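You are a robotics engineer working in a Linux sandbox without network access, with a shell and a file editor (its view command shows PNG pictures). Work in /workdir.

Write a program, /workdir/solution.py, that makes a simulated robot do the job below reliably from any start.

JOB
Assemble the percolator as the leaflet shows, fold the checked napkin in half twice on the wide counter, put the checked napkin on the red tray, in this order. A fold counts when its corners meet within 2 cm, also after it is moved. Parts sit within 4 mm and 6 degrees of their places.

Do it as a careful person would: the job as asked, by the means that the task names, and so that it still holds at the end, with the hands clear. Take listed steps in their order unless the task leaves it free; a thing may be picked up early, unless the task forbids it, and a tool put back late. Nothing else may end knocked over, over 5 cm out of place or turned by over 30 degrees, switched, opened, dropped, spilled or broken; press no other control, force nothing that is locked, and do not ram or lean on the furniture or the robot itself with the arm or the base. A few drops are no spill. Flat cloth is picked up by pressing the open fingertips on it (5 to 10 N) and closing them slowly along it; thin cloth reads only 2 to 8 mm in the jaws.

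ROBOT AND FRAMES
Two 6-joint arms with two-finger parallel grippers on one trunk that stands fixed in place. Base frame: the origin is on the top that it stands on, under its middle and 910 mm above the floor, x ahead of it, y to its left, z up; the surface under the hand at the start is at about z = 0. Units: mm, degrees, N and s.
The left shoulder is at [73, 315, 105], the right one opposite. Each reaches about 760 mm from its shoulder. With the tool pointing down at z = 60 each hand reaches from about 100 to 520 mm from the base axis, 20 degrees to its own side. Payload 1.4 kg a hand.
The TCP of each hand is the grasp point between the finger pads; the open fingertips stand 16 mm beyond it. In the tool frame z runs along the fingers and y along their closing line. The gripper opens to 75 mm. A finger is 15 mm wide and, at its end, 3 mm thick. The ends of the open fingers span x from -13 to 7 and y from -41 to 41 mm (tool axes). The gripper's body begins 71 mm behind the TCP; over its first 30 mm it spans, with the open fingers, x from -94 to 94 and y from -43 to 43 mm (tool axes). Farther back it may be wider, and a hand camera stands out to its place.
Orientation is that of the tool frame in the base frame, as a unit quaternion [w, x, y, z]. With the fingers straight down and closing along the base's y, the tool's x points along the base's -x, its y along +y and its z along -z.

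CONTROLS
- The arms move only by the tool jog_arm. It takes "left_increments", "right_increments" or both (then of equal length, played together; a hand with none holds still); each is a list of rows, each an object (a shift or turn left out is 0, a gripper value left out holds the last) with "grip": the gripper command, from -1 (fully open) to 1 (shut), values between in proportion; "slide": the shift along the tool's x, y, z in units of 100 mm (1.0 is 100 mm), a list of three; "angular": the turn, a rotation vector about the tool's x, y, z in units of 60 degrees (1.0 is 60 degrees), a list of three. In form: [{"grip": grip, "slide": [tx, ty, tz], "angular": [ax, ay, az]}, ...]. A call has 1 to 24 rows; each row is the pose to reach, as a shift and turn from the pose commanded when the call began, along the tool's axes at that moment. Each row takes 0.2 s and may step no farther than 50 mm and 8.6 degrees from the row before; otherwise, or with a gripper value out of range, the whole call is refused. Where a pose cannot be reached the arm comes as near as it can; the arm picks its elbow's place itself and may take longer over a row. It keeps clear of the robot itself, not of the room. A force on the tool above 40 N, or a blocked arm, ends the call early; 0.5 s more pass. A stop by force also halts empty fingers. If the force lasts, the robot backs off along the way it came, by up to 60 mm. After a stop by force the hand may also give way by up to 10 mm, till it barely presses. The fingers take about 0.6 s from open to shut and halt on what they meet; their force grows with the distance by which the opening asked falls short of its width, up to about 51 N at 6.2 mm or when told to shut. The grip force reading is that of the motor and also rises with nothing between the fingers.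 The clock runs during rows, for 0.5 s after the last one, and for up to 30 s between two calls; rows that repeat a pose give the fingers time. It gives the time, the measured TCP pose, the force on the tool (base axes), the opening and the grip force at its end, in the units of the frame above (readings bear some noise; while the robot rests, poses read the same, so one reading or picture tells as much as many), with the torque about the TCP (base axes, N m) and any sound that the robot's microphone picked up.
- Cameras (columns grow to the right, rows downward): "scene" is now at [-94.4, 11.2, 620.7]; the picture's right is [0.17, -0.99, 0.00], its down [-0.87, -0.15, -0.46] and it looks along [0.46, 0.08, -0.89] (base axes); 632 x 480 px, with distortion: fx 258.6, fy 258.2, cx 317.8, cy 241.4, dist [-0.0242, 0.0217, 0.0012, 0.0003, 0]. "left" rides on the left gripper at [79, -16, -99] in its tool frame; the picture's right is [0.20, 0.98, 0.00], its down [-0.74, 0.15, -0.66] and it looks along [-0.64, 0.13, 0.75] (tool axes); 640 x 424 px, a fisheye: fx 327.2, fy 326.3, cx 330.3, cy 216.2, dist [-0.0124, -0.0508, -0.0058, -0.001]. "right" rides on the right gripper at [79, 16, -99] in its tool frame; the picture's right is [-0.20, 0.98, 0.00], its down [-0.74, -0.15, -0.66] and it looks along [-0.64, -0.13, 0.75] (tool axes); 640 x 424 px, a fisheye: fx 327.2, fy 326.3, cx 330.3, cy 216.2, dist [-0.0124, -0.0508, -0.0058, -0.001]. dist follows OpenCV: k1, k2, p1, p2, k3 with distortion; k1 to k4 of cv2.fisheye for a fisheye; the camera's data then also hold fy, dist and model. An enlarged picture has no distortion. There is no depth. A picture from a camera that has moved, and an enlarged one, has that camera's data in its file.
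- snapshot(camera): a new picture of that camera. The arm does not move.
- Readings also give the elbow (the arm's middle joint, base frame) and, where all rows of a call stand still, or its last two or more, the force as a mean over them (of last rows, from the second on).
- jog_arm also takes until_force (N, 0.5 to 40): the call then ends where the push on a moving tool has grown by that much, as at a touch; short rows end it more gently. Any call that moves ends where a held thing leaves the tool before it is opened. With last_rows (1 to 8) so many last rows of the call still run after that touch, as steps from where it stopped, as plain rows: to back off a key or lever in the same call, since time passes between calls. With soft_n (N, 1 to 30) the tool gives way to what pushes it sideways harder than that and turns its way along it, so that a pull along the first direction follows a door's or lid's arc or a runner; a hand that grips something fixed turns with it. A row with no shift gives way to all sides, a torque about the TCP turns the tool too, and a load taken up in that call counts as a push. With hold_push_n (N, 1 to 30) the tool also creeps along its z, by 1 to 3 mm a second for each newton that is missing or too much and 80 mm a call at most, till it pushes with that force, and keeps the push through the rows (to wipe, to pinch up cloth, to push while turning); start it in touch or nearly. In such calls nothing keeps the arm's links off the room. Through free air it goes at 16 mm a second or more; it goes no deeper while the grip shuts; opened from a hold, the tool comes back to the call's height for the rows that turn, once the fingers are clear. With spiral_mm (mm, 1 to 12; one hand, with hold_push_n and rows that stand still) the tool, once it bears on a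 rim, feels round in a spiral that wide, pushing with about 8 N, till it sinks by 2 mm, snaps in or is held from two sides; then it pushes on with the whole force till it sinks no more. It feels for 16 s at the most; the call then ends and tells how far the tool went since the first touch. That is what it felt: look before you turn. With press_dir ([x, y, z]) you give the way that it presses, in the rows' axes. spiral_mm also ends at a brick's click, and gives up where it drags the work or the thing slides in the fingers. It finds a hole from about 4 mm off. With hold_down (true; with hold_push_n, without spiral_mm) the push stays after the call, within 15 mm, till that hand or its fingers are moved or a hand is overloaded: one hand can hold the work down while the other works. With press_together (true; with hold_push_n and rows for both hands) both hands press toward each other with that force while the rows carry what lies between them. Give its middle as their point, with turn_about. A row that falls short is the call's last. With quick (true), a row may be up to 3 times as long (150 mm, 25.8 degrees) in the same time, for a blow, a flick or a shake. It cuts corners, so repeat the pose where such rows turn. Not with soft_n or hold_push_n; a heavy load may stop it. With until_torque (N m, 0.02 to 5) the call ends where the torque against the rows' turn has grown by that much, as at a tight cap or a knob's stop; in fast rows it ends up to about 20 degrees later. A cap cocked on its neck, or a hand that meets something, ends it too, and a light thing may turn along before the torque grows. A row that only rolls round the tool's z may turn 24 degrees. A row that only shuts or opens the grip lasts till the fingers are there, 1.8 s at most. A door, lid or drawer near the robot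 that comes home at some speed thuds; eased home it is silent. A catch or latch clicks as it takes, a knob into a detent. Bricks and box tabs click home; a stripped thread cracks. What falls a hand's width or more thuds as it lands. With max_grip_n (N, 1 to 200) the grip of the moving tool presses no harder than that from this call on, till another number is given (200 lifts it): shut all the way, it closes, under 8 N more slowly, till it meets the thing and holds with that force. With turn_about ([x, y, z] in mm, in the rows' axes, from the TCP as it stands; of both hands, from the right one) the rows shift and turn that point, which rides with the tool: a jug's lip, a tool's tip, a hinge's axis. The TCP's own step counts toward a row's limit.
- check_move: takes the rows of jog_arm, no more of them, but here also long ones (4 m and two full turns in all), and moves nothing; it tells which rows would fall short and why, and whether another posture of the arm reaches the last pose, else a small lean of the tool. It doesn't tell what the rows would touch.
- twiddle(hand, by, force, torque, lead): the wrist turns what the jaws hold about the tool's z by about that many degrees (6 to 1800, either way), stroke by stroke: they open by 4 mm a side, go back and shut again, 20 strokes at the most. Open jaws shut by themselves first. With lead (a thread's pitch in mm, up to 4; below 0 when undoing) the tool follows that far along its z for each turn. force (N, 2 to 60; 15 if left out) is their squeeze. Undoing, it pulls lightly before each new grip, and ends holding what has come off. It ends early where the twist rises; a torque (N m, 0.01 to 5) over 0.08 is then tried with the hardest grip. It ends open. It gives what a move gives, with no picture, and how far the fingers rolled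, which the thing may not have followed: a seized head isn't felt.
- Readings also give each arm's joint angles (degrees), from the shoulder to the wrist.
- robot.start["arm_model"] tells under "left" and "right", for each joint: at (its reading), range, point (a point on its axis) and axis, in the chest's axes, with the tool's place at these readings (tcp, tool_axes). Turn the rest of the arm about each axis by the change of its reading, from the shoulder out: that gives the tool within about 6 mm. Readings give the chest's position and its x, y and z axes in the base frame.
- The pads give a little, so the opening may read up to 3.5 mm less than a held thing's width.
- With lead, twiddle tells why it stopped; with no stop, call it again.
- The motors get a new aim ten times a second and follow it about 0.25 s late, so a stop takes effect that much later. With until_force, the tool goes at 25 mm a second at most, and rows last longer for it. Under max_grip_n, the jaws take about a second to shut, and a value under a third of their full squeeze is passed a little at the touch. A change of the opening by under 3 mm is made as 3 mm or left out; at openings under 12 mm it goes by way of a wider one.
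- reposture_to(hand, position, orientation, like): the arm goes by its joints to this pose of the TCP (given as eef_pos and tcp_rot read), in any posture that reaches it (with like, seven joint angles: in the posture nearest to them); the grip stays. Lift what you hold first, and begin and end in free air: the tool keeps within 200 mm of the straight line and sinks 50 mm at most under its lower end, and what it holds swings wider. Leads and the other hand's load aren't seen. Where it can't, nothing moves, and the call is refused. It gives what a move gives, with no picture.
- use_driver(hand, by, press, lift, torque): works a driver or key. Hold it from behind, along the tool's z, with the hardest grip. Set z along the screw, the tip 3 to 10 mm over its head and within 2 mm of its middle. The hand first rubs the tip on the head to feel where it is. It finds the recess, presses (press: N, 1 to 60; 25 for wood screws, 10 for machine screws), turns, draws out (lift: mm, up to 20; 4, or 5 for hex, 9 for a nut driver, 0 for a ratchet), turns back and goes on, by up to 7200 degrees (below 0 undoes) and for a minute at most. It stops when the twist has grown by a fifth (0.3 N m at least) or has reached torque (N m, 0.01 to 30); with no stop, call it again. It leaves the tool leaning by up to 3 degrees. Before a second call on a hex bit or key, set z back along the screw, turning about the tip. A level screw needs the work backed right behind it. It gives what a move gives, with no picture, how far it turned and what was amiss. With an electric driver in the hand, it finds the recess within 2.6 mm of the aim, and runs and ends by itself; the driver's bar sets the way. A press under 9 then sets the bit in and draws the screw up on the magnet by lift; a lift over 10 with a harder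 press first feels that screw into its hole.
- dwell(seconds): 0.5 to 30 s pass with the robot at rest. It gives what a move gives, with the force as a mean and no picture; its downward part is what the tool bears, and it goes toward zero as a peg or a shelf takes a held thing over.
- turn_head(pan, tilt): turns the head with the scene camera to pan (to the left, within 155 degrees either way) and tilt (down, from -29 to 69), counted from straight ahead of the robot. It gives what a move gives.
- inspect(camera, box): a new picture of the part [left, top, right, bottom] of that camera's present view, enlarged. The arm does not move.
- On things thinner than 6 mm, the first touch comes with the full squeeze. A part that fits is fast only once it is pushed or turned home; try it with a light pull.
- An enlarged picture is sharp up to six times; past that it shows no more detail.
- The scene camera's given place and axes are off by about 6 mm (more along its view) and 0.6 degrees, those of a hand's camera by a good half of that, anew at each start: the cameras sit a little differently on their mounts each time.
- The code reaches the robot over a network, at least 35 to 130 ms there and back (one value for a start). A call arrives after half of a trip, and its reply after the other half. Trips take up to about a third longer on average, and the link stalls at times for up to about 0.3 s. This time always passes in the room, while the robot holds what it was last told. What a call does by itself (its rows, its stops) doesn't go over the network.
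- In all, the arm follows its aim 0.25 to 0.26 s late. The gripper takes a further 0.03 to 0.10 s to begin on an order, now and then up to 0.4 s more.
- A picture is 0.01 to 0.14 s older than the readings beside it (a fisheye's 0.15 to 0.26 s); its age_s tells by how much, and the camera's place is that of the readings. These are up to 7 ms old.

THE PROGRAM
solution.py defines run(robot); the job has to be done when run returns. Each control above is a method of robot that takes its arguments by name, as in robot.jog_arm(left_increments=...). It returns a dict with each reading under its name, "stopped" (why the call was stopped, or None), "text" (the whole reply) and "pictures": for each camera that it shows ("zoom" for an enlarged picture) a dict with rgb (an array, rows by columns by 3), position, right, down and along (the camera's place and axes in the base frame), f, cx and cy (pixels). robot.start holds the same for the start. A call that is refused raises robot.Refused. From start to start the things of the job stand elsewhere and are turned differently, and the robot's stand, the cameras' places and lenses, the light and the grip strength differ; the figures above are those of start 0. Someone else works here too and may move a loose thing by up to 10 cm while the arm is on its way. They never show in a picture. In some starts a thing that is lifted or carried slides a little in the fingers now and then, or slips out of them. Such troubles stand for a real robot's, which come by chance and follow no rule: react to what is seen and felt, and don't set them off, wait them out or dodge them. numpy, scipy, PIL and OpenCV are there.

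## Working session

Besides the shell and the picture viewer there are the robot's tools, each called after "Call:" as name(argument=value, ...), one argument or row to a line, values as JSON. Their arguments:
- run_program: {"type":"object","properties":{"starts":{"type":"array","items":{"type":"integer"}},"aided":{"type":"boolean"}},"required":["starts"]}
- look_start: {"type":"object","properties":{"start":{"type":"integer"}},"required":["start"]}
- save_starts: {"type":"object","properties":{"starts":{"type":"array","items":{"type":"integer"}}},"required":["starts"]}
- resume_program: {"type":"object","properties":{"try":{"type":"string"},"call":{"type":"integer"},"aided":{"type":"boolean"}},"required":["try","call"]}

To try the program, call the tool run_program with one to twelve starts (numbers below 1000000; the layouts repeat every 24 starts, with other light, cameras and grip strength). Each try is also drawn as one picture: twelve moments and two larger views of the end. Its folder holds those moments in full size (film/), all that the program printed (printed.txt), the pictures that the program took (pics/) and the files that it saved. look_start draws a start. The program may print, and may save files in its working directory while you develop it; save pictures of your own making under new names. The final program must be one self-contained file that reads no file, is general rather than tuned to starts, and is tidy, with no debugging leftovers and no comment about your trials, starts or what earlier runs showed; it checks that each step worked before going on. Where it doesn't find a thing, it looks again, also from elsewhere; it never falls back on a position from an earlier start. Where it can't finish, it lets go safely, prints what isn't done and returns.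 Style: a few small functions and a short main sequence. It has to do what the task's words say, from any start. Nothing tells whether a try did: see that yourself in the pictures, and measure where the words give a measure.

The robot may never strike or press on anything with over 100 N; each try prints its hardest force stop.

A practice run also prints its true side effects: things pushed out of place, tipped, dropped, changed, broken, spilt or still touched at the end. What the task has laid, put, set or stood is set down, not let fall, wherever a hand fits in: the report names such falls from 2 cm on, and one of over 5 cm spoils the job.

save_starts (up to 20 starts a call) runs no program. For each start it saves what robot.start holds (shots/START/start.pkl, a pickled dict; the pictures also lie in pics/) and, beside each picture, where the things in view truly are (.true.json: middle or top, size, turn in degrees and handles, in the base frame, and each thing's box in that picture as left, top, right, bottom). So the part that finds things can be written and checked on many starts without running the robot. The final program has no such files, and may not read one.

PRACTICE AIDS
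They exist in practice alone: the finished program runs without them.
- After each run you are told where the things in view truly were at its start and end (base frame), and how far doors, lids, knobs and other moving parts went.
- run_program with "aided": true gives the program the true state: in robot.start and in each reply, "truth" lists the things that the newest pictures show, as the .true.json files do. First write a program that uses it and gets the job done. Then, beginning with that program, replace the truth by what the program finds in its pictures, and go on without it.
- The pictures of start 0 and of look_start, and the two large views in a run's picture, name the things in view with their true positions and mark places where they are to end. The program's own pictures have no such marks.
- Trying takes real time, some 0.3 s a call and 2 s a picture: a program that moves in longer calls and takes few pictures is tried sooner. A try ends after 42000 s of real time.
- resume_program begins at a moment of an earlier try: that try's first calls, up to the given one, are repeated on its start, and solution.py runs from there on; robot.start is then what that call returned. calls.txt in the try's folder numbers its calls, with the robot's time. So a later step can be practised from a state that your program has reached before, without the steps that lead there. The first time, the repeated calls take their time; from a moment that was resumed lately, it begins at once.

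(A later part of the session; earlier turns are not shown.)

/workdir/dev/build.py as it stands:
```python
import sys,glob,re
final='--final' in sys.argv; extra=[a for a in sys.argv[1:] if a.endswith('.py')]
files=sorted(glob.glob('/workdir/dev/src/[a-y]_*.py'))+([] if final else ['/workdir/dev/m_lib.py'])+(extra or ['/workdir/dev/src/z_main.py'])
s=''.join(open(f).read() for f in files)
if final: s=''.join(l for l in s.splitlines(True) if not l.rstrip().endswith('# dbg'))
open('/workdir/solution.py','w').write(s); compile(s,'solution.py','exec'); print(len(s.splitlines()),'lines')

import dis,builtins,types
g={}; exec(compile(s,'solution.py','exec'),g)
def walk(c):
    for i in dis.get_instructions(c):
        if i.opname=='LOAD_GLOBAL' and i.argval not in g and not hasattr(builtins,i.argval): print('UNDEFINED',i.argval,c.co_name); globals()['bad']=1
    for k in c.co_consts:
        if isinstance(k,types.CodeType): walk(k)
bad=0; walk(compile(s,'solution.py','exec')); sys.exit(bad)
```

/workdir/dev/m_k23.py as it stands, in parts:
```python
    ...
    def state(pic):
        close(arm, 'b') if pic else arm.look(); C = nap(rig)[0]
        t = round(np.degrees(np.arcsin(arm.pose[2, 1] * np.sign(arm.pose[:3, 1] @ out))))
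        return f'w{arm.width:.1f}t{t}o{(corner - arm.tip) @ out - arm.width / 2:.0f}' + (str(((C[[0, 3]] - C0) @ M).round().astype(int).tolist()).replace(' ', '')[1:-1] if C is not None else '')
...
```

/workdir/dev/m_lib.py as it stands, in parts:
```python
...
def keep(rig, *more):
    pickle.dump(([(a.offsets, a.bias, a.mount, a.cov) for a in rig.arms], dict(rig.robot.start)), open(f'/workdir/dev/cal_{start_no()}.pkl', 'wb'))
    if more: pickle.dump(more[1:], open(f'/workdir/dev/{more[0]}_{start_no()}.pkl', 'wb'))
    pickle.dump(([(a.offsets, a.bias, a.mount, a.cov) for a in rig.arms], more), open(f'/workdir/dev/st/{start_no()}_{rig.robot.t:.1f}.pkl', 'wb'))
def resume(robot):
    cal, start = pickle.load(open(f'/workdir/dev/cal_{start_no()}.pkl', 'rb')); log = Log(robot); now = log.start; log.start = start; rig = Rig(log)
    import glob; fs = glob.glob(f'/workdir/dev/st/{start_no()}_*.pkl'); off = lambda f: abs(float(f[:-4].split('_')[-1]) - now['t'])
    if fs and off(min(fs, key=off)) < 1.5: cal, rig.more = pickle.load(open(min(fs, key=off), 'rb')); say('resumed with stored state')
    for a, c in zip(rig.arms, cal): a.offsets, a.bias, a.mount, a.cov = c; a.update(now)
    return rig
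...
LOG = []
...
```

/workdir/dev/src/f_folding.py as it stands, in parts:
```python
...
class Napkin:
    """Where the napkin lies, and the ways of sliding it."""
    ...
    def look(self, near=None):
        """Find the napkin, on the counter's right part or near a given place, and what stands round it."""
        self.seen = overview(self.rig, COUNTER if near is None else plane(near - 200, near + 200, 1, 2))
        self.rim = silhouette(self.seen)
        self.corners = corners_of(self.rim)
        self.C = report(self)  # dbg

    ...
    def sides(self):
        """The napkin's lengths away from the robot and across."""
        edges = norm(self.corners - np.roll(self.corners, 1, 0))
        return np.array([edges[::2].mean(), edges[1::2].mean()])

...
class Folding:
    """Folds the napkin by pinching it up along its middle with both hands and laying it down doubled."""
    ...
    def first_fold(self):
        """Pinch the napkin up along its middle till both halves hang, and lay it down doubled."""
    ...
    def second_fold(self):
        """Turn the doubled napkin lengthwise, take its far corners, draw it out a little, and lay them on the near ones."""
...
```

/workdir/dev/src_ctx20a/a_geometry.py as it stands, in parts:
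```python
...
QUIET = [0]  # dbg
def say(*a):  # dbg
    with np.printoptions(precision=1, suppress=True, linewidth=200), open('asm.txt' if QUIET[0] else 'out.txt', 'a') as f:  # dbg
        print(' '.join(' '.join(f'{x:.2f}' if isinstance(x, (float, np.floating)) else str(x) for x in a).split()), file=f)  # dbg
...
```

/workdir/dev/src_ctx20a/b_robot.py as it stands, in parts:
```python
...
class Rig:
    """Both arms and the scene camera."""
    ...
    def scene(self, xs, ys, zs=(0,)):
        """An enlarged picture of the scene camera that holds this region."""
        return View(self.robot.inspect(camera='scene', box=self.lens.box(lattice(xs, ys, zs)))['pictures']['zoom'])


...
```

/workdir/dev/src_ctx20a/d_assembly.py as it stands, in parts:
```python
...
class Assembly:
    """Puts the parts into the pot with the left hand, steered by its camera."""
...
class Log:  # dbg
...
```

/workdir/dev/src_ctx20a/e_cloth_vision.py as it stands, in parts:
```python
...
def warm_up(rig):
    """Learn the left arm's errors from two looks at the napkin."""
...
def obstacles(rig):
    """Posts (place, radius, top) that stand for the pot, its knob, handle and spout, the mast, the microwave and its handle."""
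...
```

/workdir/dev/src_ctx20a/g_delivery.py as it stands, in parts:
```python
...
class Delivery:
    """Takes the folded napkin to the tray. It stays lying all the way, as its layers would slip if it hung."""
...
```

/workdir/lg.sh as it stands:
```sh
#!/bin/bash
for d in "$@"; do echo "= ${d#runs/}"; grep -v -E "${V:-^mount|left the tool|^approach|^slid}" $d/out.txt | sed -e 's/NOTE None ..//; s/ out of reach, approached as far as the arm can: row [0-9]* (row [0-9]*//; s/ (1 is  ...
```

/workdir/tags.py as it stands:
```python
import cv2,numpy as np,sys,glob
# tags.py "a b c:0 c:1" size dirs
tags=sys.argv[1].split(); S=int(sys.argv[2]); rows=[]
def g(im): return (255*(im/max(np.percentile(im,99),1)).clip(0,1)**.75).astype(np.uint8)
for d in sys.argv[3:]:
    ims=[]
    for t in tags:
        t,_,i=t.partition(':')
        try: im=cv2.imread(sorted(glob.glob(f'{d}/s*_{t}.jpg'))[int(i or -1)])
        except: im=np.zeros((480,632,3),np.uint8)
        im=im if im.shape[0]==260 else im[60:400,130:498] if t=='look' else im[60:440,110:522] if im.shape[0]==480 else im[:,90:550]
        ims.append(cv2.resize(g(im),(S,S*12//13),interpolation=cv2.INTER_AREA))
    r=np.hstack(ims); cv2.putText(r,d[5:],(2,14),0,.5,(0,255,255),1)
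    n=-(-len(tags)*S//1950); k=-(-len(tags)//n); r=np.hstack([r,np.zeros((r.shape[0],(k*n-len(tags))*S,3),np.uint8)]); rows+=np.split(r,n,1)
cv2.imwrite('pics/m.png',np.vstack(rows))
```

Call:
resume_program(
  try="136_start7",
  call=211,
  aided=true,
)

```text
start 7: the program ran to its end; ended at 297 s after 26 calls; force stops 0; side effects: none; picture: runs/142_start7/film.png
truly, at the start (base frame, mm): percolator middle [326.0, 106.0, 58.0], turned -173.0 degrees; pump stem middle [414.0, 278.0, 56.0], turned -81.0 degrees; coil spring middle [348.0, 333.0, 12.0], turned -81.0 degrees; coffee strainer middle [400.0, 404.0, 22.0], turned -81.0 degrees; spreader disc middle [270.0, 384.0, 10.0], turned -81.0 degrees; percolator lid middle [297.0, 262.0, 24.0], turned -81.0 degrees; checked napkin middle [375.0, -177.0, 0.0], its own corners [[173.0, -30.0, 1.0], [229.0, -368.0, 1.0], [568.0, -318.0, 1.0], [511.0, 20.0, 1.0]], 100% lying open; wide counter top [400.0, 70.0, 0.0], turned -90.0 degrees; red tray top [345.0, 328.0, 4.0], turned -81.0 degrees; red tray middle [345.0, 328.0, 6.0], turned -81.0 degrees; microwave door middle [481.0, -493.0, 144.0], turned to 0.0 degrees (shut 0.0, open 100.0); microwave time dial middle [236.0, -468.0, 149.0], turned to 0.0 degrees (shut 0.0, open 330.0); microwave stop button middle [258.0, -477.0, 47.0], slid to -0.0 (shut 0.0, open 2.0); percolator leaflet middle [659.0, 262.0, 133.0], turned -88.0 degrees; microwave start button middle [214.0, -477.0, 47.0], slid to -0.0 (shut 0.0, open 2.0); microwave turntable middle [472.0, -663.0, 49.0], turned to 0.0 degrees (shut 0.0, open 90.0)
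truly, at the end (base frame, mm): percolator middle [326.0, 106.0, 58.0], turned -173.0 degrees; pump stem middle [414.0, 278.0, 56.0], turned -81.0 degrees; coil spring middle [348.0, 333.0, 12.0], turned -81.0 degrees; coffee strainer middle [400.0, 404.0, 22.0], turned -81.0 degrees; spreader disc middle [270.0, 384.0, 10.0], turned -81.0 degrees; percolator lid middle [297.0, 262.0, 24.0], turned -81.0 degrees; checked napkin middle [326.0, -177.0, 4.0], its own corners [[247.0, -251.0, 3.0], [249.0, -251.0, 1.0], [242.0, -251.0, 2.0], [233.0, -245.0, 1.0]], 26% lying open; wide counter top [400.0, 70.0, 0.0], turned -90.0 degrees; red tray top [345.0, 328.0, 4.0], turned -81.0 degrees; microwave time dial middle [236.0, -468.0, 149.0], turned to 0.0 degrees (shut 0.0, open 330.0); microwave door middle [481.0, -493.0, 144.0], turned to -0.0 degrees (shut 0.0, open 100.0); microwave stop button middle [258.0, -477.0, 47.0], slid to -0.0 (shut 0.0, open 2.0); microwave start button middle [214.0, -477.0, 47.0], slid to -0.0 (shut 0.0, open 2.0); red tray middle [345.0, 328.0, 6.0], turned -81.0 degrees; glass dish middle [425.0, -678.0, 296.0], turned 180.0 degrees
truly, parts that move: microwave door turns from 0 (shut) to 100 (open) degrees: 0 at the start, 0 to 0 on the way, -0 at the end; microwave time dial turns from 0 (shut) to 330 (open) degrees: 0 at the start, 0 to 0 on the way, 0 at the end; microwave stop button slides from 0 (shut) to 2 (open) mm: -0 at the start, -0 to -0 on the way, -0 at the end; microwave start button slides from 0 (shut) to 2 (open) mm: -0 at the start, -0 to -0 on the way, -0 at the end; microwave turntable turns from 0 (shut) to 90 (open) degrees: 0 at the start, 0 to 0 on the way, 0 at the end; toaster cancel button slides from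 0 (shut) to 2 (open) mm: -0 at the start, -0 to -0 on the way, -0 at the end; toaster browning dial turns from 0 (shut) to 250 (open) degrees: 100 at the start, 100 to 100 on the way, 100 at the end
```

```bash
cd /workdir && cat runs/142*/out.txt; python3 tags.py "L:0 L:1 R:0 R:-1 d:0 e z" 270 runs/142*
```

```text
lay 271:233/132 266:22=-1,-12
down [[188,-18,22],[196,-29,30],[197,-23,0],[204,-23,1]] [181 -13 15] # 20
look [ 350. -166.] -9 [173. 164.] gaps 3 5 15 7 17 11 [[4,-1],[6,-1],[-1,-2],[-10,3]] z 25 # 25
```

View /workdir/pics/m.png

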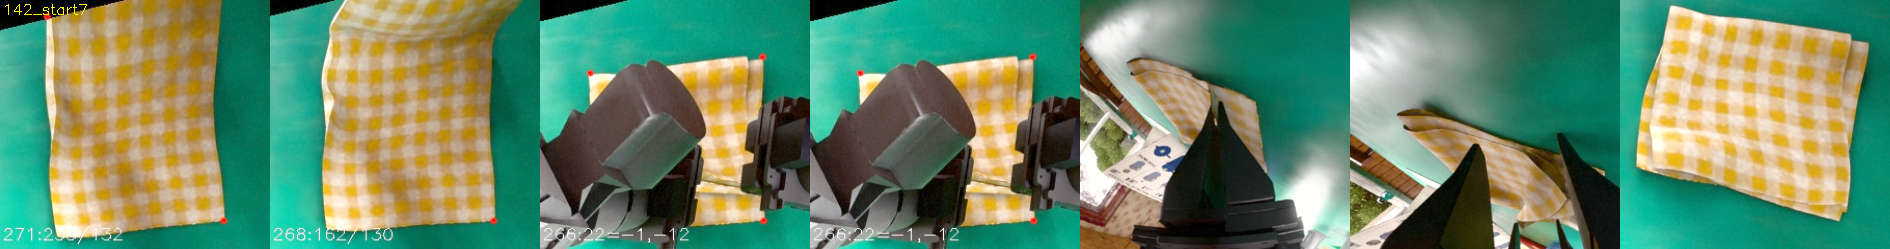

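```bash
cd /workdir
cat > dev/src/z_main.py <<'E'
# ---------------------------------------------------------------- the job

def run(robot):
    robot = robot if robot.start['t'] > 1 else Log(robot)  # dbg
    rig = resume(robot) if robot.start['t'] > 1 else Rig(robot)
    napkin = Napkin(rig)
    folding = Folding(napkin)
    def pic(tag): m = napkin.middle; cv2.imwrite(f's999_{tag}.jpg', cv2.resize(rig.scene(m[0] + np.array([-130, 130]), m[1] + np.array([-150, 150])).rgb[..., ::-1].astype(np.uint8), (632, 480)))
    try:
        if robot.start['t'] < 1:
            warm_up(rig)
            Assembly(rig).run()
            keep(rig); say('assembled #', rig.robot.n)  # dbg
        napkin.look()
        napkin.posts = obstacles(rig)
        rig.on_cloth = True
        if napkin.sides.min() > 250:
            folding.first_fold()
            napkin.look()
        if napkin.sides.max() > 250:
            napkin.posts = obstacles(rig)
            folding.second_fold()
            napkin.look()
        pic('z'); keep(rig)  # dbg
        napkin.posts = obstacles(rig)
        Delivery(napkin).run()
        pic('y')  # dbg
    except Trouble as trouble:
        QUIET[0] = 0; say('FAILED', trouble, *LOG)
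E
python3 dev/build.py && cp -r dev/src dev/src_ctx20b; cat lg2.sh
```

```text
1680 lines
#!/bin/bash
V='^mount|left the tool|^approach|^touch|^lane|^slid|gaps z|^level|^pinch|^cal'"$X" ./lg.sh "$@" | sed -E 's/\.([] ])/\1/g; s/\[ /[/g'
```

Call:
run_program(
  starts=[144,145,146,147,148,149,150,151,152,153,154,155],
  aided=true,
)

```text
start 144: the program ran to its end; ended at 733 s after 606 calls; force stops 0; side effects: none; picture: runs/143_start144/film.png
truly, at the start (base frame, mm): percolator middle [365.0, 108.0, 58.0], turned 176.0 degrees; pump stem middle [224.0, 380.0, 56.0], turned 122.0 degrees; coil spring middle [305.0, 354.0, 12.0], turned 122.0 degrees; coffee strainer middle [285.0, 269.0, 22.0], turned 122.0 degrees; spreader disc middle [397.0, 338.0, 10.0], turned 122.0 degrees; percolator lid middle [326.0, 440.0, 24.0], turned 122.0 degrees; checked napkin middle [422.0, -206.0, 0.0], its own corners [[238.0, -36.0, 1.0], [255.0, -379.0, 1.0], [597.0, -368.0, 1.0], [579.0, -26.0, 1.0]], 100% lying open; wide counter top [400.0, 70.0, 0.0], turned -90.0 degrees; red tray top [307.0, 360.0, 4.0], turned 122.0 degrees; red tray middle [307.0, 360.0, 6.0], turned 122.0 degrees; microwave door middle [481.0, -493.0, 144.0], turned to 0.0 degrees (shut 0.0, open 100.0); microwave time dial middle [236.0, -468.0, 149.0], turned to 0.0 degrees (shut 0.0, open 330.0); microwave stop button middle [258.0, -477.0, 47.0], slid to -0.0 (shut 0.0, open 2.0); microwave start button middle [214.0, -477.0, 47.0], slid to -0.0 (shut 0.0, open 2.0); orange t-shirt middle [195.0, 794.0, 2.0], its own corners (two of the hem, then the upper outer ends) [[362.0, 1025.0, 2.0], [29.0, 1025.0, 2.0], [-57.0, 679.0, 3.0], [447.0, 679.0, 3.0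]], the middle of its top edge [195.0, 591.0, 2.0], 100% lying open; microwave turntable middle [472.0, -663.0, 49.0], turned to 0.0 degrees (shut 0.0, open 90.0)
truly, at the end (base frame, mm): percolator middle [370.0, 108.0, 58.0], turned 180.0 degrees; percolator lid middle [360.0, 108.0, 129.0], turned 69.0 degrees; checked napkin middle [305.0, 352.0, 7.0], its own corners [[286.0, 246.0, 8.0], [281.0, 237.0, 5.0], [280.0, 237.0, 6.0], [279.0, 252.0, 7.0]], 27% lying open; red tray top [308.0, 356.0, 4.0], turned 122.0 degrees; microwave time dial middle [236.0, -468.0, 149.0], turned to 0.0 degrees (shut 0.0, open 330.0); microwave door middle [481.0, -493.0, 144.0], turned to 0.0 degrees (shut 0.0, open 100.0); red tray middle [308.0, 356.0, 6.0], turned 122.0 degrees; microwave stop button middle [258.0, -477.0, 47.0], slid to -0.0 (shut 0.0, open 2.0); microwave start button middle [214.0, -477.0, 47.0], slid to -0.0 (shut 0.0, open 2.0); glass dish middle [425.0, -678.0, 296.0], turned 180.0 degrees
truly, parts that move: microwave door turns from 0 (shut) to 100 (open) degrees: 0 at the start, 0 to 0 on the way, 0 at the end; microwave time dial turns from 0 (shut) to 330 (open) degrees: 0 at the start, 0 to 0 on the way, 0 at the end; microwave stop button slides from 0 (shut) to 2 (open) mm: -0 at the start, -0 to -0 on the way, -0 at the end; microwave start button slides from 0 (shut) to 2 (open) mm: -0 at the start, -0 to -0 on the way, -0 at the end; microwave turntable turns from 0 (shut) to 90 (open) degrees: 0 at the start, 0 to 0 on the way, 0 at the end; toaster cancel button slides from 0 (shut) to 2 (open) mm: -0 at the start, -0 to -0 on the way, -0 at the end; toaster browning dial turns from 0 (shut) to 250 (open) degrees: 100 at the start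, 100 to 100 on the way, 100 at the end
Trying again: the spreader disc is not where it was seen
Trying again: stopped in row 7 (left hand): the held thing left the tool; the commanded pose is now the measured one

start 145: the program ran to its end; ended at 789 s after 645 calls; force stops 0; side effects: none; picture: runs/143_start145/film.png
truly, at the start (base frame, mm): percolator middle [271.0, 50.0, 58.0], turned -2.0 degrees; pump stem middle [380.0, 369.0, 56.0], turned 3.0 degrees; coil spring middle [319.0, 310.0, 12.0], turned 3.0 degrees; coffee strainer middle [254.0, 368.0, 22.0], turned 3.0 degrees; spreader disc middle [261.0, 237.0, 10.0], turned 3.0 degrees; percolator lid middle [385.0, 251.0, 24.0], turned 3.0 degrees; checked napkin middle [390.0, -229.0, 0.0], its own corners [[187.0, -82.0, 1.0], [245.0, -421.0, 1.0], [583.0, -370.0, 1.0], [525.0, -31.0, 1.0]], 100% lying open; wide counter top [400.0, 20.0, 0.0], turned -90.0 degrees; red tray top [324.0, 306.0, 4.0], turned 3.0 degrees; red tray middle [324.0, 306.0, 6.0], turned 3.0 degrees; microwave door middle [481.0, -543.0, 144.0], turned to 0.0 degrees (shut 0.0, open 100.0); microwave time dial middle [236.0, -518.0, 149.0], turned to 0.0 degrees (shut 0.0, open 330.0); microwave stop button middle [258.0, -527.0, 47.0], slid to -0.0 (shut 0.0, open 2.0); microwave start button middle [214.0, -527.0, 47.0], slid to -0.0 (shut 0.0, open 2.0); percolator leaflet middle [699.0, 154.0, 133.0], turned -96.0 degrees; splint basket middle [630.0, 630.0, 43.0], turned -180.0 degrees
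truly, at the end (base frame, mm): percolator middle [271.0, 49.0, 58.0], turned -2.0 degrees; percolator lid middle [280.0, 49.0, 129.0], turned -38.0 degrees; checked napkin middle [305.0, 325.0, 8.0], its own corners [[391.0, 358.0, 10.0], [379.0, 221.0, 5.0], [376.0, 215.0, 6.0], [387.0, 345.0, 16.0]], 30% lying open; wide counter top [400.0, 20.0, 0.0], turned -90.0 degrees; red tray top [324.0, 306.0, 4.0], turned 3.0 degrees; microwave time dial middle [236.0, -518.0, 149.0], turned to 0.0 degrees (shut 0.0, open 330.0); microwave door middle [481.0, -543.0, 144.0], turned to 0.0 degrees (shut 0.0, open 100.0); red tray middle [324.0, 306.0, 6.0], turned 3.0 degrees; microwave stop button middle [258.0, -527.0, 47.0], slid to -0.0 (shut 0.0, open 2.0); microwave start button middle [214.0, -527.0, 47.0], slid to -0.0 (shut 0.0, open 2.0); glass dish middle [425.0, -728.0, 296.0], turned 180.0 degrees
truly, parts that move: microwave door turns from 0 (shut) to 100 (open) degrees: 0 at the start, 0 to 0 on the way, 0 at the end; microwave time dial turns from 0 (shut) to 330 (open) degrees: 0 at the start, 0 to 0 on the way, 0 at the end; microwave stop button slides from 0 (shut) to 2 (open) mm: -0 at the start, -0 to -0 on the way, -0 at the end; microwave start button slides from 0 (shut) to 2 (open) mm: -0 at the start, -0 to -0 on the way, -0 at the end; microwave turntable turns from 0 (shut) to 90 (open) degrees: 0 at the start, 0 to 0 on the way, 0 at the end; toaster cancel button slides from 0 (shut) to 2 (open) mm: -0 at the start, -0 to -0 on the way, -0 at the end; toaster browning dial turns from 0 (shut) to 250 (open) degrees: 100 at the start, 100 to 100 on the way, 100 at the end; back bar stool seat turns from -90 (shut) to 90 (open) degrees: 0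 at the start, 0 to 0 on the way, 0 at the end

start 146: the program ran to its end; ended at 658 s after 551 calls; force stops 0; side effects: none; picture: runs/143_start146/film.png
truly, at the start (base frame, mm): percolator middle [431.0, 58.0, 58.0], turned 157.0 degrees; pump stem middle [255.0, 235.0, 56.0], turned 179.0 degrees; coil spring middle [320.0, 289.0, 12.0], turned 179.0 degrees; coffee strainer middle [381.0, 226.0, 22.0], turned 179.0 degrees; spreader disc middle [383.0, 358.0, 10.0], turned 179.0 degrees; percolator lid middle [259.0, 353.0, 24.0], turned 179.0 degrees; checked napkin middle [412.0, -269.0, 0.0], its own corners [[240.0, -87.0, 1.0], [234.0, -430.0, 1.0], [575.0, -442.0, 1.0], [582.0, -100.0, 1.0]], 100% lying open; wide counter top [400.0, 20.0, 0.0], turned -90.0 degrees; red tray top [316.0, 294.0, 4.0], turned 179.0 degrees; red tray middle [316.0, 294.0, 6.0], turned 179.0 degrees; microwave door middle [481.0, -543.0, 144.0], turned to 0.0 degrees (shut 0.0, open 100.0); microwave time dial middle [236.0, -518.0, 149.0], turned to 0.0 degrees (shut 0.0, open 330.0); microwave stop button middle [258.0, -527.0, 47.0], slid to -0.0 (shut 0.0, open 2.0); microwave start button middle [214.0, -527.0, 47.0], slid to -0.0 (shut 0.0, open 2.0); percolator leaflet middle [741.0, 104.0, 133.0], turned -89.0 degrees; splint basket middle [630.0, 630.0, 43.0], turned -180.0 degrees
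truly, at the end (base frame, mm): percolator middle [434.0, 58.0, 58.0], turned 157.0 degrees; percolator lid middle [425.0, 61.0, 129.0], turned 102.0 degrees; checked napkin middle [317.0, 280.0, 8.0], its own corners [[363.0, 194.0, 8.0], [379.0, 189.0, 5.0], [379.0, 181.0, 6.0], [372.0, 191.0, 15.0]], 27% lying open; wide counter top [400.0, 20.0, 0.0], turned -90.0 degrees; red tray top [316.0, 294.0, 4.0], turned 179.0 degrees; microwave time dial middle [236.0, -518.0, 149.0], turned to 0.0 degrees (shut 0.0, open 330.0); microwave door middle [481.0, -543.0, 144.0], turned to 0.0 degrees (shut 0.0, open 100.0); red tray middle [316.0, 294.0, 6.0], turned 179.0 degrees; microwave stop button middle [258.0, -527.0, 47.0], slid to -0.0 (shut 0.0, open 2.0); microwave start button middle [214.0, -527.0, 47.0], slid to -0.0 (shut 0.0, open 2.0); glass dish middle [425.0, -728.0, 296.0], turned 180.0 degrees
truly, parts that move: microwave door turns from 0 (shut) to 100 (open) degrees: 0 at the start, 0 to 0 on the way, 0 at the end; microwave time dial turns from 0 (shut) to 330 (open) degrees: 0 at the start, 0 to 0 on the way, 0 at the end; microwave stop button slides from 0 (shut) to 2 (open) mm: -0 at the start, -0 to -0 on the way, -0 at the end; microwave start button slides from 0 (shut) to 2 (open) mm: -0 at the start, -0 to -0 on the way, -0 at the end; microwave turntable turns from 0 (shut) to 90 (open) degrees: 0 at the start, 0 to 0 on the way, 0 at the end; toaster cancel button slides from 0 (shut) to 2 (open) mm: -0 at the start, -0 to -0 on the way, -0 at the end; toaster lever slides from 0 (shut) to 76 (open) mm: -0 at the start, -0 to -0 on the way, -0 at the end; back bar stool seat turns from -90 (shut) to 90 (open) degrees: 0 at the start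, 0 to 0 on the way, 0 at the end

start 147: the program ran to its end; ended at 666 s after 555 calls; force stops 0; side effects: none; picture: runs/143_start147/film.png
truly, at the start (base frame, mm): percolator middle [441.0, 120.0, 58.0], turned -131.0 degrees; pump stem middle [281.0, 349.0, 56.0], turned -178.0 degrees; coil spring middle [343.0, 408.0, 12.0], turned -178.0 degrees; coffee strainer middle [407.0, 349.0, 22.0], turned -178.0 degrees; spreader disc middle [402.0, 480.0, 10.0], turned -178.0 degrees; percolator lid middle [278.0, 467.0, 24.0], turned -178.0 degrees; checked napkin middle [392.0, -166.0, 0.0], its own corners [[164.0, -63.0, 1.0], [288.0, -384.0, 1.0], [609.0, -266.0, 1.0], [486.0, 54.0, 1.0]], 100% lying open; wide counter top [400.0, 70.0, 0.0], turned -90.0 degrees; red tray top [339.0, 412.0, 4.0], turned -178.0 degrees; red tray middle [339.0, 412.0, 6.0], turned -178.0 degrees; microwave door middle [481.0, -493.0, 144.0], turned to 0.0 degrees (shut 0.0, open 100.0); microwave time dial middle [236.0, -468.0, 149.0], turned to 0.0 degrees (shut 0.0, open 330.0); microwave stop button middle [258.0, -477.0, 47.0], slid to -0.0 (shut 0.0, open 2.0); microwave start button middle [214.0, -477.0, 47.0], slid to -0.0 (shut 0.0, open 2.0); orange t-shirt middle [195.0, 794.0, 2.0], its own corners (two of the hem, then the upper outer ends) [[362.0, 1025.0, 2.0], [29.0, 1025.0, 2.0], [-57.0, 679.0, 3.0], [447.0, 679.0, 3.0]], the middle of its top edge [195.0, 591.0, 2.0], 100% lying open; microwave turntable middle [472.0, -663.0, 49.0], turned to 0.0 degrees (shut 0.0, open 90.0)
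truly, at the end (base frame, mm): percolator middle [441.0, 120.0, 58.0], turned -131.0 degrees; percolator lid middle [435.0, 112.0, 129.0], turned 119.0 degrees; checked napkin middle [335.0, 402.0, 7.0], its own corners [[414.0, 322.0, 5.0], [407.0, 312.0, 5.0], [398.0, 309.0, 6.0], [391.0, 307.0, 6.0]], 27% lying open; wide counter top [400.0, 70.0, 0.0], turned -90.0 degrees; red tray top [339.0, 412.0, 4.0], turned -178.0 degrees; microwave time dial middle [236.0, -468.0, 149.0], turned to 0.0 degrees (shut 0.0, open 330.0); microwave door middle [481.0, -493.0, 144.0], turned to 0.0 degrees (shut 0.0, open 100.0); microwave stop button middle [258.0, -477.0, 47.0], slid to -0.0 (shut 0.0, open 2.0); microwave start button middle [214.0, -477.0, 47.0], slid to -0.0 (shut 0.0, open 2.0); red tray middle [339.0, 412.0, 6.0], turned -178.0 degrees; glass dish middle [425.0, -678.0, 296.0], turned 180.0 degrees
truly, parts that move: microwave door turns from 0 (shut) to 100 (open) degrees: 0 at the start, 0 to 0 on the way, 0 at the end; microwave time dial turns from 0 (shut) to 330 (open) degrees: 0 at the start, 0 to 0 on the way, 0 at the end; microwave stop button slides from 0 (shut) to 2 (open) mm: -0 at the start, -0 to -0 on the way, -0 at the end; microwave start button slides from 0 (shut) to 2 (open) mm: -0 at the start, -0 to -0 on the way, -0 at the end; microwave turntable turns from 0 (shut) to 90 (open) degrees: 0 at the start, 0 to 0 on the way, 0 at the end; toaster cancel button slides from 0 (shut) to 2 (open) mm: -0 at the start, -0 to -0 on the way, -0 at the end; toaster browning dial turns from 0 (shut) to 250 (open) degrees: 100 at the start, 100 to 100 on the way, 100 at the end

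start 148: the program ran to its end; ended at 783 s after 613 calls; force stops 0; side effects: none; picture: runs/143_start148/film.png
truly, at the start (base frame, mm): percolator middle [410.0, 139.0, 58.0], turned -155.0 degrees; pump stem middle [406.0, 322.0, 56.0], turned -88.0 degrees; coil spring middle [348.0, 385.0, 12.0], turned -88.0 degrees; coffee strainer middle [408.0, 449.0, 22.0], turned -88.0 degrees; spreader disc middle [276.0, 445.0, 10.0], turned -88.0 degrees; percolator lid middle [288.0, 321.0, 24.0], turned -88.0 degrees; checked napkin middle [375.0, -202.0, 0.0], its own corners [[186.0, -38.0, 1.0], [214.0, -380.0, 1.0], [555.0, -359.0, 1.0], [527.0, -17.0, 1.0]], 100% lying open; wide counter top [400.0, 20.0, 0.0], turned -90.0 degrees; red tray top [344.0, 381.0, 4.0], turned -88.0 degrees; red tray middle [344.0, 381.0, 6.0], turned -88.0 degrees; microwave door middle [481.0, -543.0, 144.0], turned to 0.0 degrees (shut 0.0, open 100.0); orange t-shirt middle [195.0, 744.0, 2.0], its own corners (two of the hem, then the upper outer ends) [[362.0, 975.0, 2.0], [29.0, 975.0, 2.0], [-57.0, 629.0, 3.0], [447.0, 629.0, 3.0]], the middle of its top edge [195.0, 541.0, 2.0], 100% lying open; microwave time dial middle [236.0, -518.0, 149.0], turned to 0.0 degrees (shut 0.0, open 330.0); microwave stop button middle [258.0, -527.0, 47.0], slid to -0.0 (shut 0.0, open 2.0); microwave start button middle [214.0, -527.0, 47.0], slid to -0.0 (shut 0.0, open 2.0); microwave turntable middle [472.0, -713.0, 49.0], turned to 0.0 degrees (shut 0.0, open 90.0)
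truly, at the end (base frame, mm): percolator middle [411.0, 140.0, 58.0], turned -157.0 degrees; percolator lid middle [402.0, 136.0, 129.0], turned -119.0 degrees; checked napkin middle [333.0, 379.0, 9.0], its own corners [[380.0, 321.0, 13.0], [410.0, 297.0, 5.0], [408.0, 288.0, 5.0], [397.0, 321.0, 17.0]], 27% lying open; wide counter top [400.0, 20.0, 0.0], turned -90.0 degrees; red tray top [344.0, 381.0, 4.0], turned -88.0 degrees; microwave time dial middle [236.0, -518.0, 149.0], turned to 0.0 degrees (shut 0.0, open 330.0); microwave door middle [481.0, -543.0, 144.0], turned to 0.0 degrees (shut 0.0, open 100.0); red tray middle [344.0, 381.0, 6.0], turned -88.0 degrees; microwave stop button middle [258.0, -527.0, 47.0], slid to -0.0 (shut 0.0, open 2.0); microwave start button middle [214.0, -527.0, 47.0], slid to -0.0 (shut 0.0, open 2.0)
truly, parts that move: microwave door turns from 0 (shut) to 100 (open) degrees: 0 at the start, 0 to 0 on the way, 0 at the end; microwave time dial turns from 0 (shut) to 330 (open) degrees: 0 at the start, 0 to 0 on the way, 0 at the end; microwave stop button slides from 0 (shut) to 2 (open) mm: -0 at the start, -0 to -0 on the way, -0 at the end; microwave start button slides from 0 (shut) to 2 (open) mm: -0 at the start, -0 to -0 on the way, -0 at the end; microwave turntable turns from 0 (shut) to 90 (open) degrees: 0 at the start, 0 to 0 on the way, 0 at the end; toaster cancel button slides from 0 (shut) to 2 (open) mm: -0 at the start, -0 to -0 on the way, -0 at the end; toaster browning dial turns from 0 (shut) to 250 (open) degrees: 100 at the start, 100 to 100 on the way, 100 at the end
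Trying again: the strainer is not where it was seen

start 149: the program ran to its end; ended at 679 s after 538 calls; force stops 0; side effects: none; picture: runs/143_start149/film.png
truly, at the start (base frame, mm): percolator middle [386.0, 98.0, 58.0], turned -168.0 degrees; pump stem middle [278.0, 461.0, 56.0], turned 86.0 degrees; coil spring middle [329.0, 393.0, 12.0], turned 86.0 degrees; coffee strainer middle [263.0, 336.0, 22.0], turned 86.0 degrees; spreader disc middle [394.0, 326.0, 10.0], turned 86.0 degrees; percolator lid middle [395.0, 450.0, 24.0], turned 86.0 degrees; checked napkin middle [353.0, -197.0, 0.0], its own corners [[136.0, -73.0, 1.0], [228.0, -403.0, 1.0], [560.0, -318.0, 1.0], [468.0, 12.0, 1.0]], 100% lying open; wide counter top [400.0, 70.0, 0.0], turned -90.0 degrees; red tray top [333.0, 397.0, 4.0], turned 86.0 degrees; red tray middle [333.0, 397.0, 6.0], turned 86.0 degrees; microwave door middle [481.0, -493.0, 144.0], turned to 0.0 degrees (shut 0.0, open 100.0); microwave time dial middle [236.0, -468.0, 149.0], turned to 0.0 degrees (shut 0.0, open 330.0); microwave stop button middle [258.0, -477.0, 47.0], slid to -0.0 (shut 0.0, open 2.0); orange t-shirt middle [195.0, 794.0, 2.0], its own corners (two of the hem, then the upper outer ends) [[362.0, 1025.0, 2.0], [29.0, 1025.0, 2.0], [-57.0, 679.0, 3.0], [447.0, 679.0, 3.0]], the middle of its top edge [195.0, 591.0, 2.0], 100% lying open; microwave start button middle [214.0, -477.0, 47.0], slid to -0.0 (shut 0.0, open 2.0); microwave turntable middle [472.0, -663.0, 49.0], turned to 0.0 degrees (shut 0.0, open 90.0)
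truly, at the end (base frame, mm): percolator middle [382.0, 85.0, 58.0], turned -169.0 degrees; percolator lid middle [373.0, 83.0, 129.0], turned 32.0 degrees; checked napkin middle [330.0, 400.0, 10.0], its own corners [[343.0, 310.0, 10.0], [387.0, 293.0, 5.0], [379.0, 289.0, 6.0], [342.0, 308.0, 7.0]], 27% lying open; red tray top [333.0, 397.0, 4.0], turned 86.0 degrees; microwave time dial middle [236.0, -468.0, 149.0], turned to 0.0 degrees (shut 0.0, open 330.0); microwave door middle [481.0, -493.0, 144.0], turned to 0.0 degrees (shut 0.0, open 100.0); microwave stop button middle [258.0, -477.0, 47.0], slid to -0.0 (shut 0.0, open 2.0); microwave start button middle [214.0, -477.0, 47.0], slid to -0.0 (shut 0.0, open 2.0); glass dish middle [425.0, -678.0, 296.0], turned 180.0 degrees; red tray middle [333.0, 397.0, 6.0], turned 86.0 degrees
truly, parts that move: microwave door turns from 0 (shut) to 100 (open) degrees: 0 at the start, 0 to 0 on the way, 0 at the end; microwave time dial turns from 0 (shut) to 330 (open) degrees: 0 at the start, 0 to 0 on the way, 0 at the end; microwave stop button slides from 0 (shut) to 2 (open) mm: -0 at the start, -0 to -0 on the way, -0 at the end; microwave start button slides from 0 (shut) to 2 (open) mm: -0 at the start, -0 to -0 on the way, -0 at the end; microwave turntable turns from 0 (shut) to 90 (open) degrees: 0 at the start, 0 to 0 on the way, 0 at the end; toaster cancel button slides from 0 (shut) to 2 (open) mm: -0 at the start, -0 to -0 on the way, -0 at the end; toaster browning dial turns from 0 (shut) to 250 (open) degrees: 100 at the start, 100 to 100 on the way, 100 at the end; toaster lever slides from 0 (shut) to 76 (open) mm: -0 at the start, -0 to -0 on the way, -0 at the end

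start 150: the program ran to its end; ended at 810 s after 617 calls; force stops 0; side effects: none; picture: runs/143_start150/film.png
truly, at the start (base frame, mm): percolator middle [397.0, 113.0, 58.0], turned 34.0 degrees; pump stem middle [276.0, 459.0, 56.0], turned 101.0 degrees; coil spring middle [344.0, 405.0, 12.0], turned 101.0 degrees; coffee strainer middle [295.0, 333.0, 22.0], turned 101.0 degrees; spreader disc middle [425.0, 357.0, 10.0], turned 101.0 degrees; percolator lid middle [393.0, 478.0, 24.0], turned 101.0 degrees; checked napkin middle [400.0, -146.0, 0.0], its own corners [[220.0, 28.0, 1.0], [229.0, -316.0, 1.0], [571.0, -312.0, 1.0], [562.0, 31.0, 1.0]], 100% lying open; wide counter top [400.0, 70.0, 0.0], turned -90.0 degrees; red tray top [347.0, 410.0, 4.0], turned 101.0 degrees; red tray middle [347.0, 410.0, 6.0], turned 101.0 degrees; microwave door middle [481.0, -493.0, 144.0], turned to 0.0 degrees (shut 0.0, open 100.0); microwave time dial middle [236.0, -468.0, 149.0], turned to 0.0 degrees (shut 0.0, open 330.0); microwave stop button middle [258.0, -477.0, 47.0], slid to -0.0 (shut 0.0, open 2.0); microwave start button middle [214.0, -477.0, 47.0], slid to -0.0 (shut 0.0, open 2.0); orange t-shirt middle [195.0, 794.0, 2.0], its own corners (two of the hem, then the upper outer ends) [[362.0, 1025.0, 2.0], [29.0, 1025.0, 2.0], [-57.0, 679.0, 3.0], [447.0, 679.0, 3.0]], the middle of its top edge [195.0, 591.0, 2.0], 100% lying open; microwave turntable middle [472.0, -663.0, 49.0], turned to 0.0 degrees (shut 0.0, open 90.0)
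truly, at the end (base frame, mm): percolator middle [397.0, 113.0, 58.0], turned 34.0 degrees; percolator lid middle [405.0, 118.0, 129.0], turned 45.0 degrees; checked napkin middle [334.0, 408.0, 11.0], its own corners [[372.0, 342.0, 8.0], [436.0, 336.0, 5.0], [434.0, 332.0, 5.0], [376.0, 345.0, 16.0]], 26% lying open; wide counter top [400.0, 70.0, 0.0], turned -90.0 degrees; red tray top [347.0, 410.0, 4.0], turned 101.0 degrees; microwave time dial middle [236.0, -468.0, 149.0], turned to 0.0 degrees (shut 0.0, open 330.0); microwave door middle [481.0, -493.0, 144.0], turned to 0.0 degrees (shut 0.0, open 100.0); microwave stop button middle [258.0, -477.0, 47.0], slid to -0.0 (shut 0.0, open 2.0); microwave start button middle [214.0, -477.0, 47.0], slid to -0.0 (shut 0.0, open 2.0); glass dish middle [425.0, -678.0, 296.0], turned 180.0 degrees; red tray middle [347.0, 410.0, 6.0], turned 101.0 degrees; percolator leaflet middle [627.0, 272.0, 133.0], turned -90.0 degrees
truly, parts that move: microwave door turns from 0 (shut) to 100 (open) degrees: 0 at the start, 0 to 0 on the way, 0 at the end; microwave time dial turns from 0 (shut) to 330 (open) degrees: 0 at the start, 0 to 0 on the way, 0 at the end; microwave stop button slides from 0 (shut) to 2 (open) mm: -0 at the start, -0 to -0 on the way, -0 at the end; microwave start button slides from 0 (shut) to 2 (open) mm: -0 at the start, -0 to -0 on the way, -0 at the end; microwave turntable turns from 0 (shut) to 90 (open) degrees: 0 at the start, 0 to 0 on the way, 0 at the end; toaster cancel button slides from 0 (shut) to 2 (open) mm: -0 at the start, -0 to -0 on the way, -0 at the end; toaster browning dial turns from 0 (shut) to 250 (open) degrees: 100 at the start, 100 to 100 on the way, 100 at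 the end; toaster lever slides from 0 (shut) to 76 (open) mm: -0 at the start, -0 to -0 on the way, -0 at the end

start 151: the program ran to its end; ended at 594 s after 486 calls; force stops 1, the hardest at 41 N; side effects: none; picture: runs/143_start151/film.png
truly, at the start (base frame, mm): percolator middle [326.0, 106.0, 58.0], turned -173.0 degrees; pump stem middle [414.0, 278.0, 56.0], turned -81.0 degrees; coil spring middle [348.0, 333.0, 12.0], turned -81.0 degrees; coffee strainer middle [400.0, 404.0, 22.0], turned -81.0 degrees; spreader disc middle [270.0, 384.0, 10.0], turned -81.0 degrees; percolator lid middle [297.0, 262.0, 24.0], turned -81.0 degrees; checked napkin middle [375.0, -177.0, 0.0], its own corners [[173.0, -30.0, 1.0], [229.0, -368.0, 1.0], [568.0, -318.0, 1.0], [511.0, 20.0, 1.0]], 100% lying open; wide counter top [400.0, 70.0, 0.0], turned -90.0 degrees; red tray top [345.0, 328.0, 4.0], turned -81.0 degrees; red tray middle [345.0, 328.0, 6.0], turned -81.0 degrees; microwave door middle [481.0, -493.0, 144.0], turned to 0.0 degrees (shut 0.0, open 100.0); microwave time dial middle [236.0, -468.0, 149.0], turned to 0.0 degrees (shut 0.0, open 330.0); microwave stop button middle [258.0, -477.0, 47.0], slid to -0.0 (shut 0.0, open 2.0); percolator leaflet middle [659.0, 262.0, 133.0], turned -88.0 degrees; microwave start button middle [214.0, -477.0, 47.0], slid to -0.0 (shut 0.0, open 2.0); microwave turntable middle [472.0, -663.0, 49.0], turned to 0.0 degrees (shut 0.0, open 90.0)
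truly, at the end (base frame, mm): percolator middle [327.0, 107.0, 58.0], turned -175.0 degrees; percolator lid middle [318.0, 106.0, 129.0], turned -112.0 degrees; checked napkin middle [166.0, 63.0, 4.0], its own corners [[127.0, -45.0, 8.0], [135.0, -46.0, 1.0], [129.0, -43.0, 1.0], [122.0, -37.0, 3.0]], 27% lying open; red tray top [345.0, 328.0, 4.0], turned -81.0 degrees; microwave time dial middle [236.0, -468.0, 149.0], turned to 0.0 degrees (shut 0.0, open 330.0); red tray middle [345.0, 328.0, 6.0], turned -81.0 degrees; microwave door middle [481.0, -493.0, 144.0], turned to 0.0 degrees (shut 0.0, open 100.0); microwave stop button middle [258.0, -477.0, 47.0], slid to -0.0 (shut 0.0, open 2.0); microwave start button middle [214.0, -477.0, 47.0], slid to -0.0 (shut 0.0, open 2.0); glass dish middle [425.0, -678.0, 296.0], turned 180.0 degrees
truly, parts that move: microwave door turns from 0 (shut) to 100 (open) degrees: 0 at the start, 0 to 0 on the way, 0 at the end; microwave time dial turns from 0 (shut) to 330 (open) degrees: 0 at the start, 0 to 0 on the way, 0 at the end; microwave stop button slides from 0 (shut) to 2 (open) mm: -0 at the start, -0 to -0 on the way, -0 at the end; microwave start button slides from 0 (shut) to 2 (open) mm: -0 at the start, -0 to -0 on the way, -0 at the end; microwave turntable turns from 0 (shut) to 90 (open) degrees: 0 at the start, 0 to 0 on the way, 0 at the end; toaster lever slides from 0 (shut) to 76 (open) mm: -0 at the start, -0 to -0 on the way, -0 at the end; toaster browning dial turns from 0 (shut) to 250 (open) degrees: 100 at the start, 100 to 100 on the way, 100 at the end

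start 152: the program ran to its end; ended at 744 s after 592 calls; force stops 0; side effects: none; picture: runs/143_start152/film.png
truly, at the start (base frame, mm): percolator middle [333.0, 38.0, 58.0], turned 175.0 degrees; pump stem middle [242.0, 242.0, 56.0], turned 173.0 degrees; coil spring middle [312.0, 290.0, 12.0], turned 173.0 degrees; coffee strainer middle [366.0, 221.0, 22.0], turned 173.0 degrees; spreader disc middle [382.0, 352.0, 10.0], turned 173.0 degrees; percolator lid middle [258.0, 359.0, 24.0], turned 173.0 degrees; checked napkin middle [330.0, -194.0, 0.0], its own corners [[121.0, -56.0, 1.0], [193.0, -391.0, 1.0], [529.0, -326.0, 1.0], [457.0, 9.0, 1.0]], 100% lying open; wide counter top [350.0, 20.0, 0.0], turned -90.0 degrees; red tray top [309.0, 294.0, 4.0], turned 173.0 degrees; red tray middle [309.0, 294.0, 6.0], turned 173.0 degrees; microwave door middle [431.0, -543.0, 144.0], turned to 0.0 degrees (shut 0.0, open 100.0); microwave stop button middle [208.0, -527.0, 47.0], slid to -0.0 (shut 0.0, open 2.0); microwave time dial middle [186.0, -518.0, 149.0], turned to 0.0 degrees (shut 0.0, open 330.0); percolator leaflet middle [671.0, 124.0, 133.0], turned -88.0 degrees; microwave start button middle [164.0, -527.0, 47.0], slid to -0.0 (shut 0.0, open 2.0); splint basket middle [580.0, 630.0, 43.0], turned -180.0 degrees
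truly, at the end (base frame, mm): percolator middle [333.0, 38.0, 58.0], turned 175.0 degrees; percolator lid middle [324.0, 39.0, 129.0], turned 83.0 degrees; checked napkin middle [309.0, 295.0, 7.0], its own corners [[250.0, 216.0, 7.0], [223.0, 229.0, 5.0], [216.0, 217.0, 5.0], [239.0, 223.0, 18.0]], 28% lying open; red tray top [309.0, 294.0, 4.0], turned 173.0 degrees; microwave time dial middle [186.0, -518.0, 149.0], turned to 0.0 degrees (shut 0.0, open 330.0); microwave door middle [431.0, -543.0, 144.0], turned to 0.0 degrees (shut 0.0, open 100.0); red tray middle [309.0, 294.0, 6.0], turned 173.0 degrees; microwave stop button middle [208.0, -527.0, 47.0], slid to -0.0 (shut 0.0, open 2.0); microwave start button middle [164.0, -527.0, 47.0], slid to -0.0 (shut 0.0, open 2.0); glass dish middle [375.0, -728.0, 296.0], turned 180.0 degrees
truly, parts that move: microwave door turns from 0 (shut) to 100 (open) degrees: 0 at the start, 0 to 0 on the way, 0 at the end; microwave stop button slides from 0 (shut) to 2 (open) mm: -0 at the start, -0 to -0 on the way, -0 at the end; microwave time dial turns from 0 (shut) to 330 (open) degrees: 0 at the start, 0 to 0 on the way, 0 at the end; microwave start button slides from 0 (shut) to 2 (open) mm: -0 at the start, -0 to -0 on the way, -0 at the end; toaster cancel button slides from 0 (shut) to 2 (open) mm: -0 at the start, -0 to -0 on the way, -0 at the end; microwave turntable turns from 0 (shut) to 90 (open) degrees: 0 at the start, 0 to 0 on the way, 0 at the end; toaster browning dial turns from 0 (shut) to 250 (open) degrees: 100 at the start, 100 to 100 on the way, 100 at the end; back bar stool seat turns from -90 (shut) to 90 (open) degrees: 0 at the start, 0 to 0 on the way, 0 at the end

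start 153: the program ran to its end; ended at 663 s after 534 calls; force stops 0; side effects: none; picture: runs/143_start153/film.png
truly, at the start (base frame, mm): percolator middle [412.0, 113.0, 58.0], turned 174.0 degrees; pump stem middle [229.0, 399.0, 56.0], turned 104.0 degrees; coil spring middle [299.0, 351.0, 12.0], turned 104.0 degrees; coffee strainer middle [253.0, 276.0, 22.0], turned 104.0 degrees; spreader disc middle [381.0, 307.0, 10.0], turned 104.0 degrees; percolator lid middle [344.0, 426.0, 24.0], turned 104.0 degrees; checked napkin middle [390.0, -178.0, 0.0], its own corners [[193.0, -23.0, 1.0], [237.0, -364.0, 1.0], [577.0, -326.0, 1.0], [533.0, 14.0, 1.0]], 100% lying open; wide counter top [400.0, 70.0, 0.0], turned -90.0 degrees; red tray top [301.0, 355.0, 4.0], turned 104.0 degrees; microwave door middle [481.0, -493.0, 144.0], turned to 0.0 degrees (shut 0.0, open 100.0); red tray middle [301.0, 355.0, 6.0], turned 104.0 degrees; microwave time dial middle [236.0, -468.0, 149.0], turned to 0.0 degrees (shut 0.0, open 330.0); microwave stop button middle [258.0, -477.0, 47.0], slid to -0.0 (shut 0.0, open 2.0); microwave start button middle [214.0, -477.0, 47.0], slid to -0.0 (shut 0.0, open 2.0); orange t-shirt middle [195.0, 794.0, 2.0], its own corners (two of the hem, then the upper outer ends) [[362.0, 1025.0, 2.0], [29.0, 1025.0, 2.0], [-57.0, 679.0, 3.0], [447.0, 679.0, 3.0]], the middle of its top edge [195.0, 591.0, 2.0], 100% lying open; microwave turntable middle [472.0, -663.0, 49.0], turned to 0.0 degrees (shut 0.0, open 90.0)
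truly, at the end (base frame, mm): percolator middle [411.0, 113.0, 58.0], turned 175.0 degrees; percolator lid middle [402.0, 113.0, 129.0], turned 52.0 degrees; checked napkin middle [300.0, 342.0, 8.0], its own corners [[387.0, 267.0, 5.0], [363.0, 252.0, 5.0], [361.0, 248.0, 6.0], [337.0, 237.0, 7.0]], 28% lying open; wide counter top [400.0, 70.0, 0.0], turned -90.0 degrees; red tray top [301.0, 355.0, 4.0], turned 104.0 degrees; microwave time dial middle [236.0, -468.0, 149.0], turned to 0.0 degrees (shut 0.0, open 330.0); microwave door middle [481.0, -493.0, 144.0], turned to 0.0 degrees (shut 0.0, open 100.0); red tray middle [301.0, 355.0, 6.0], turned 104.0 degrees; microwave stop button middle [258.0, -477.0, 47.0], slid to -0.0 (shut 0.0, open 2.0); microwave start button middle [214.0, -477.0, 47.0], slid to -0.0 (shut 0.0, open 2.0); glass dish middle [425.0, -678.0, 296.0], turned 180.0 degrees
truly, parts that move: microwave door turns from 0 (shut) to 100 (open) degrees: 0 at the start, 0 to 0 on the way, 0 at the end; microwave time dial turns from 0 (shut) to 330 (open) degrees: 0 at the start, 0 to 0 on the way, 0 at the end; microwave stop button slides from 0 (shut) to 2 (open) mm: -0 at the start, -0 to -0 on the way, -0 at the end; microwave start button slides from 0 (shut) to 2 (open) mm: -0 at the start, -0 to -0 on the way, -0 at the end; microwave turntable turns from 0 (shut) to 90 (open) degrees: 0 at the start, 0 to 0 on the way, 0 at the end; toaster cancel button slides from 0 (shut) to 2 (open) mm: -0 at the start, -0 to -0 on the way, -0 at the end; toaster browning dial turns from 0 (shut) to 250 (open) degrees: 100 at the start, 100 to 100 on the way, 100 at the end; back bar stool seat turns from -90 (shut) to 90 (open) degrees: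 0 at the start, 0 to 0 on the way, 0 at the end

start 154: the program ran to its end; ended at 561 s after 460 calls; force stops 1, the hardest at 52 N; side effects: none; picture: runs/143_start154/film.png
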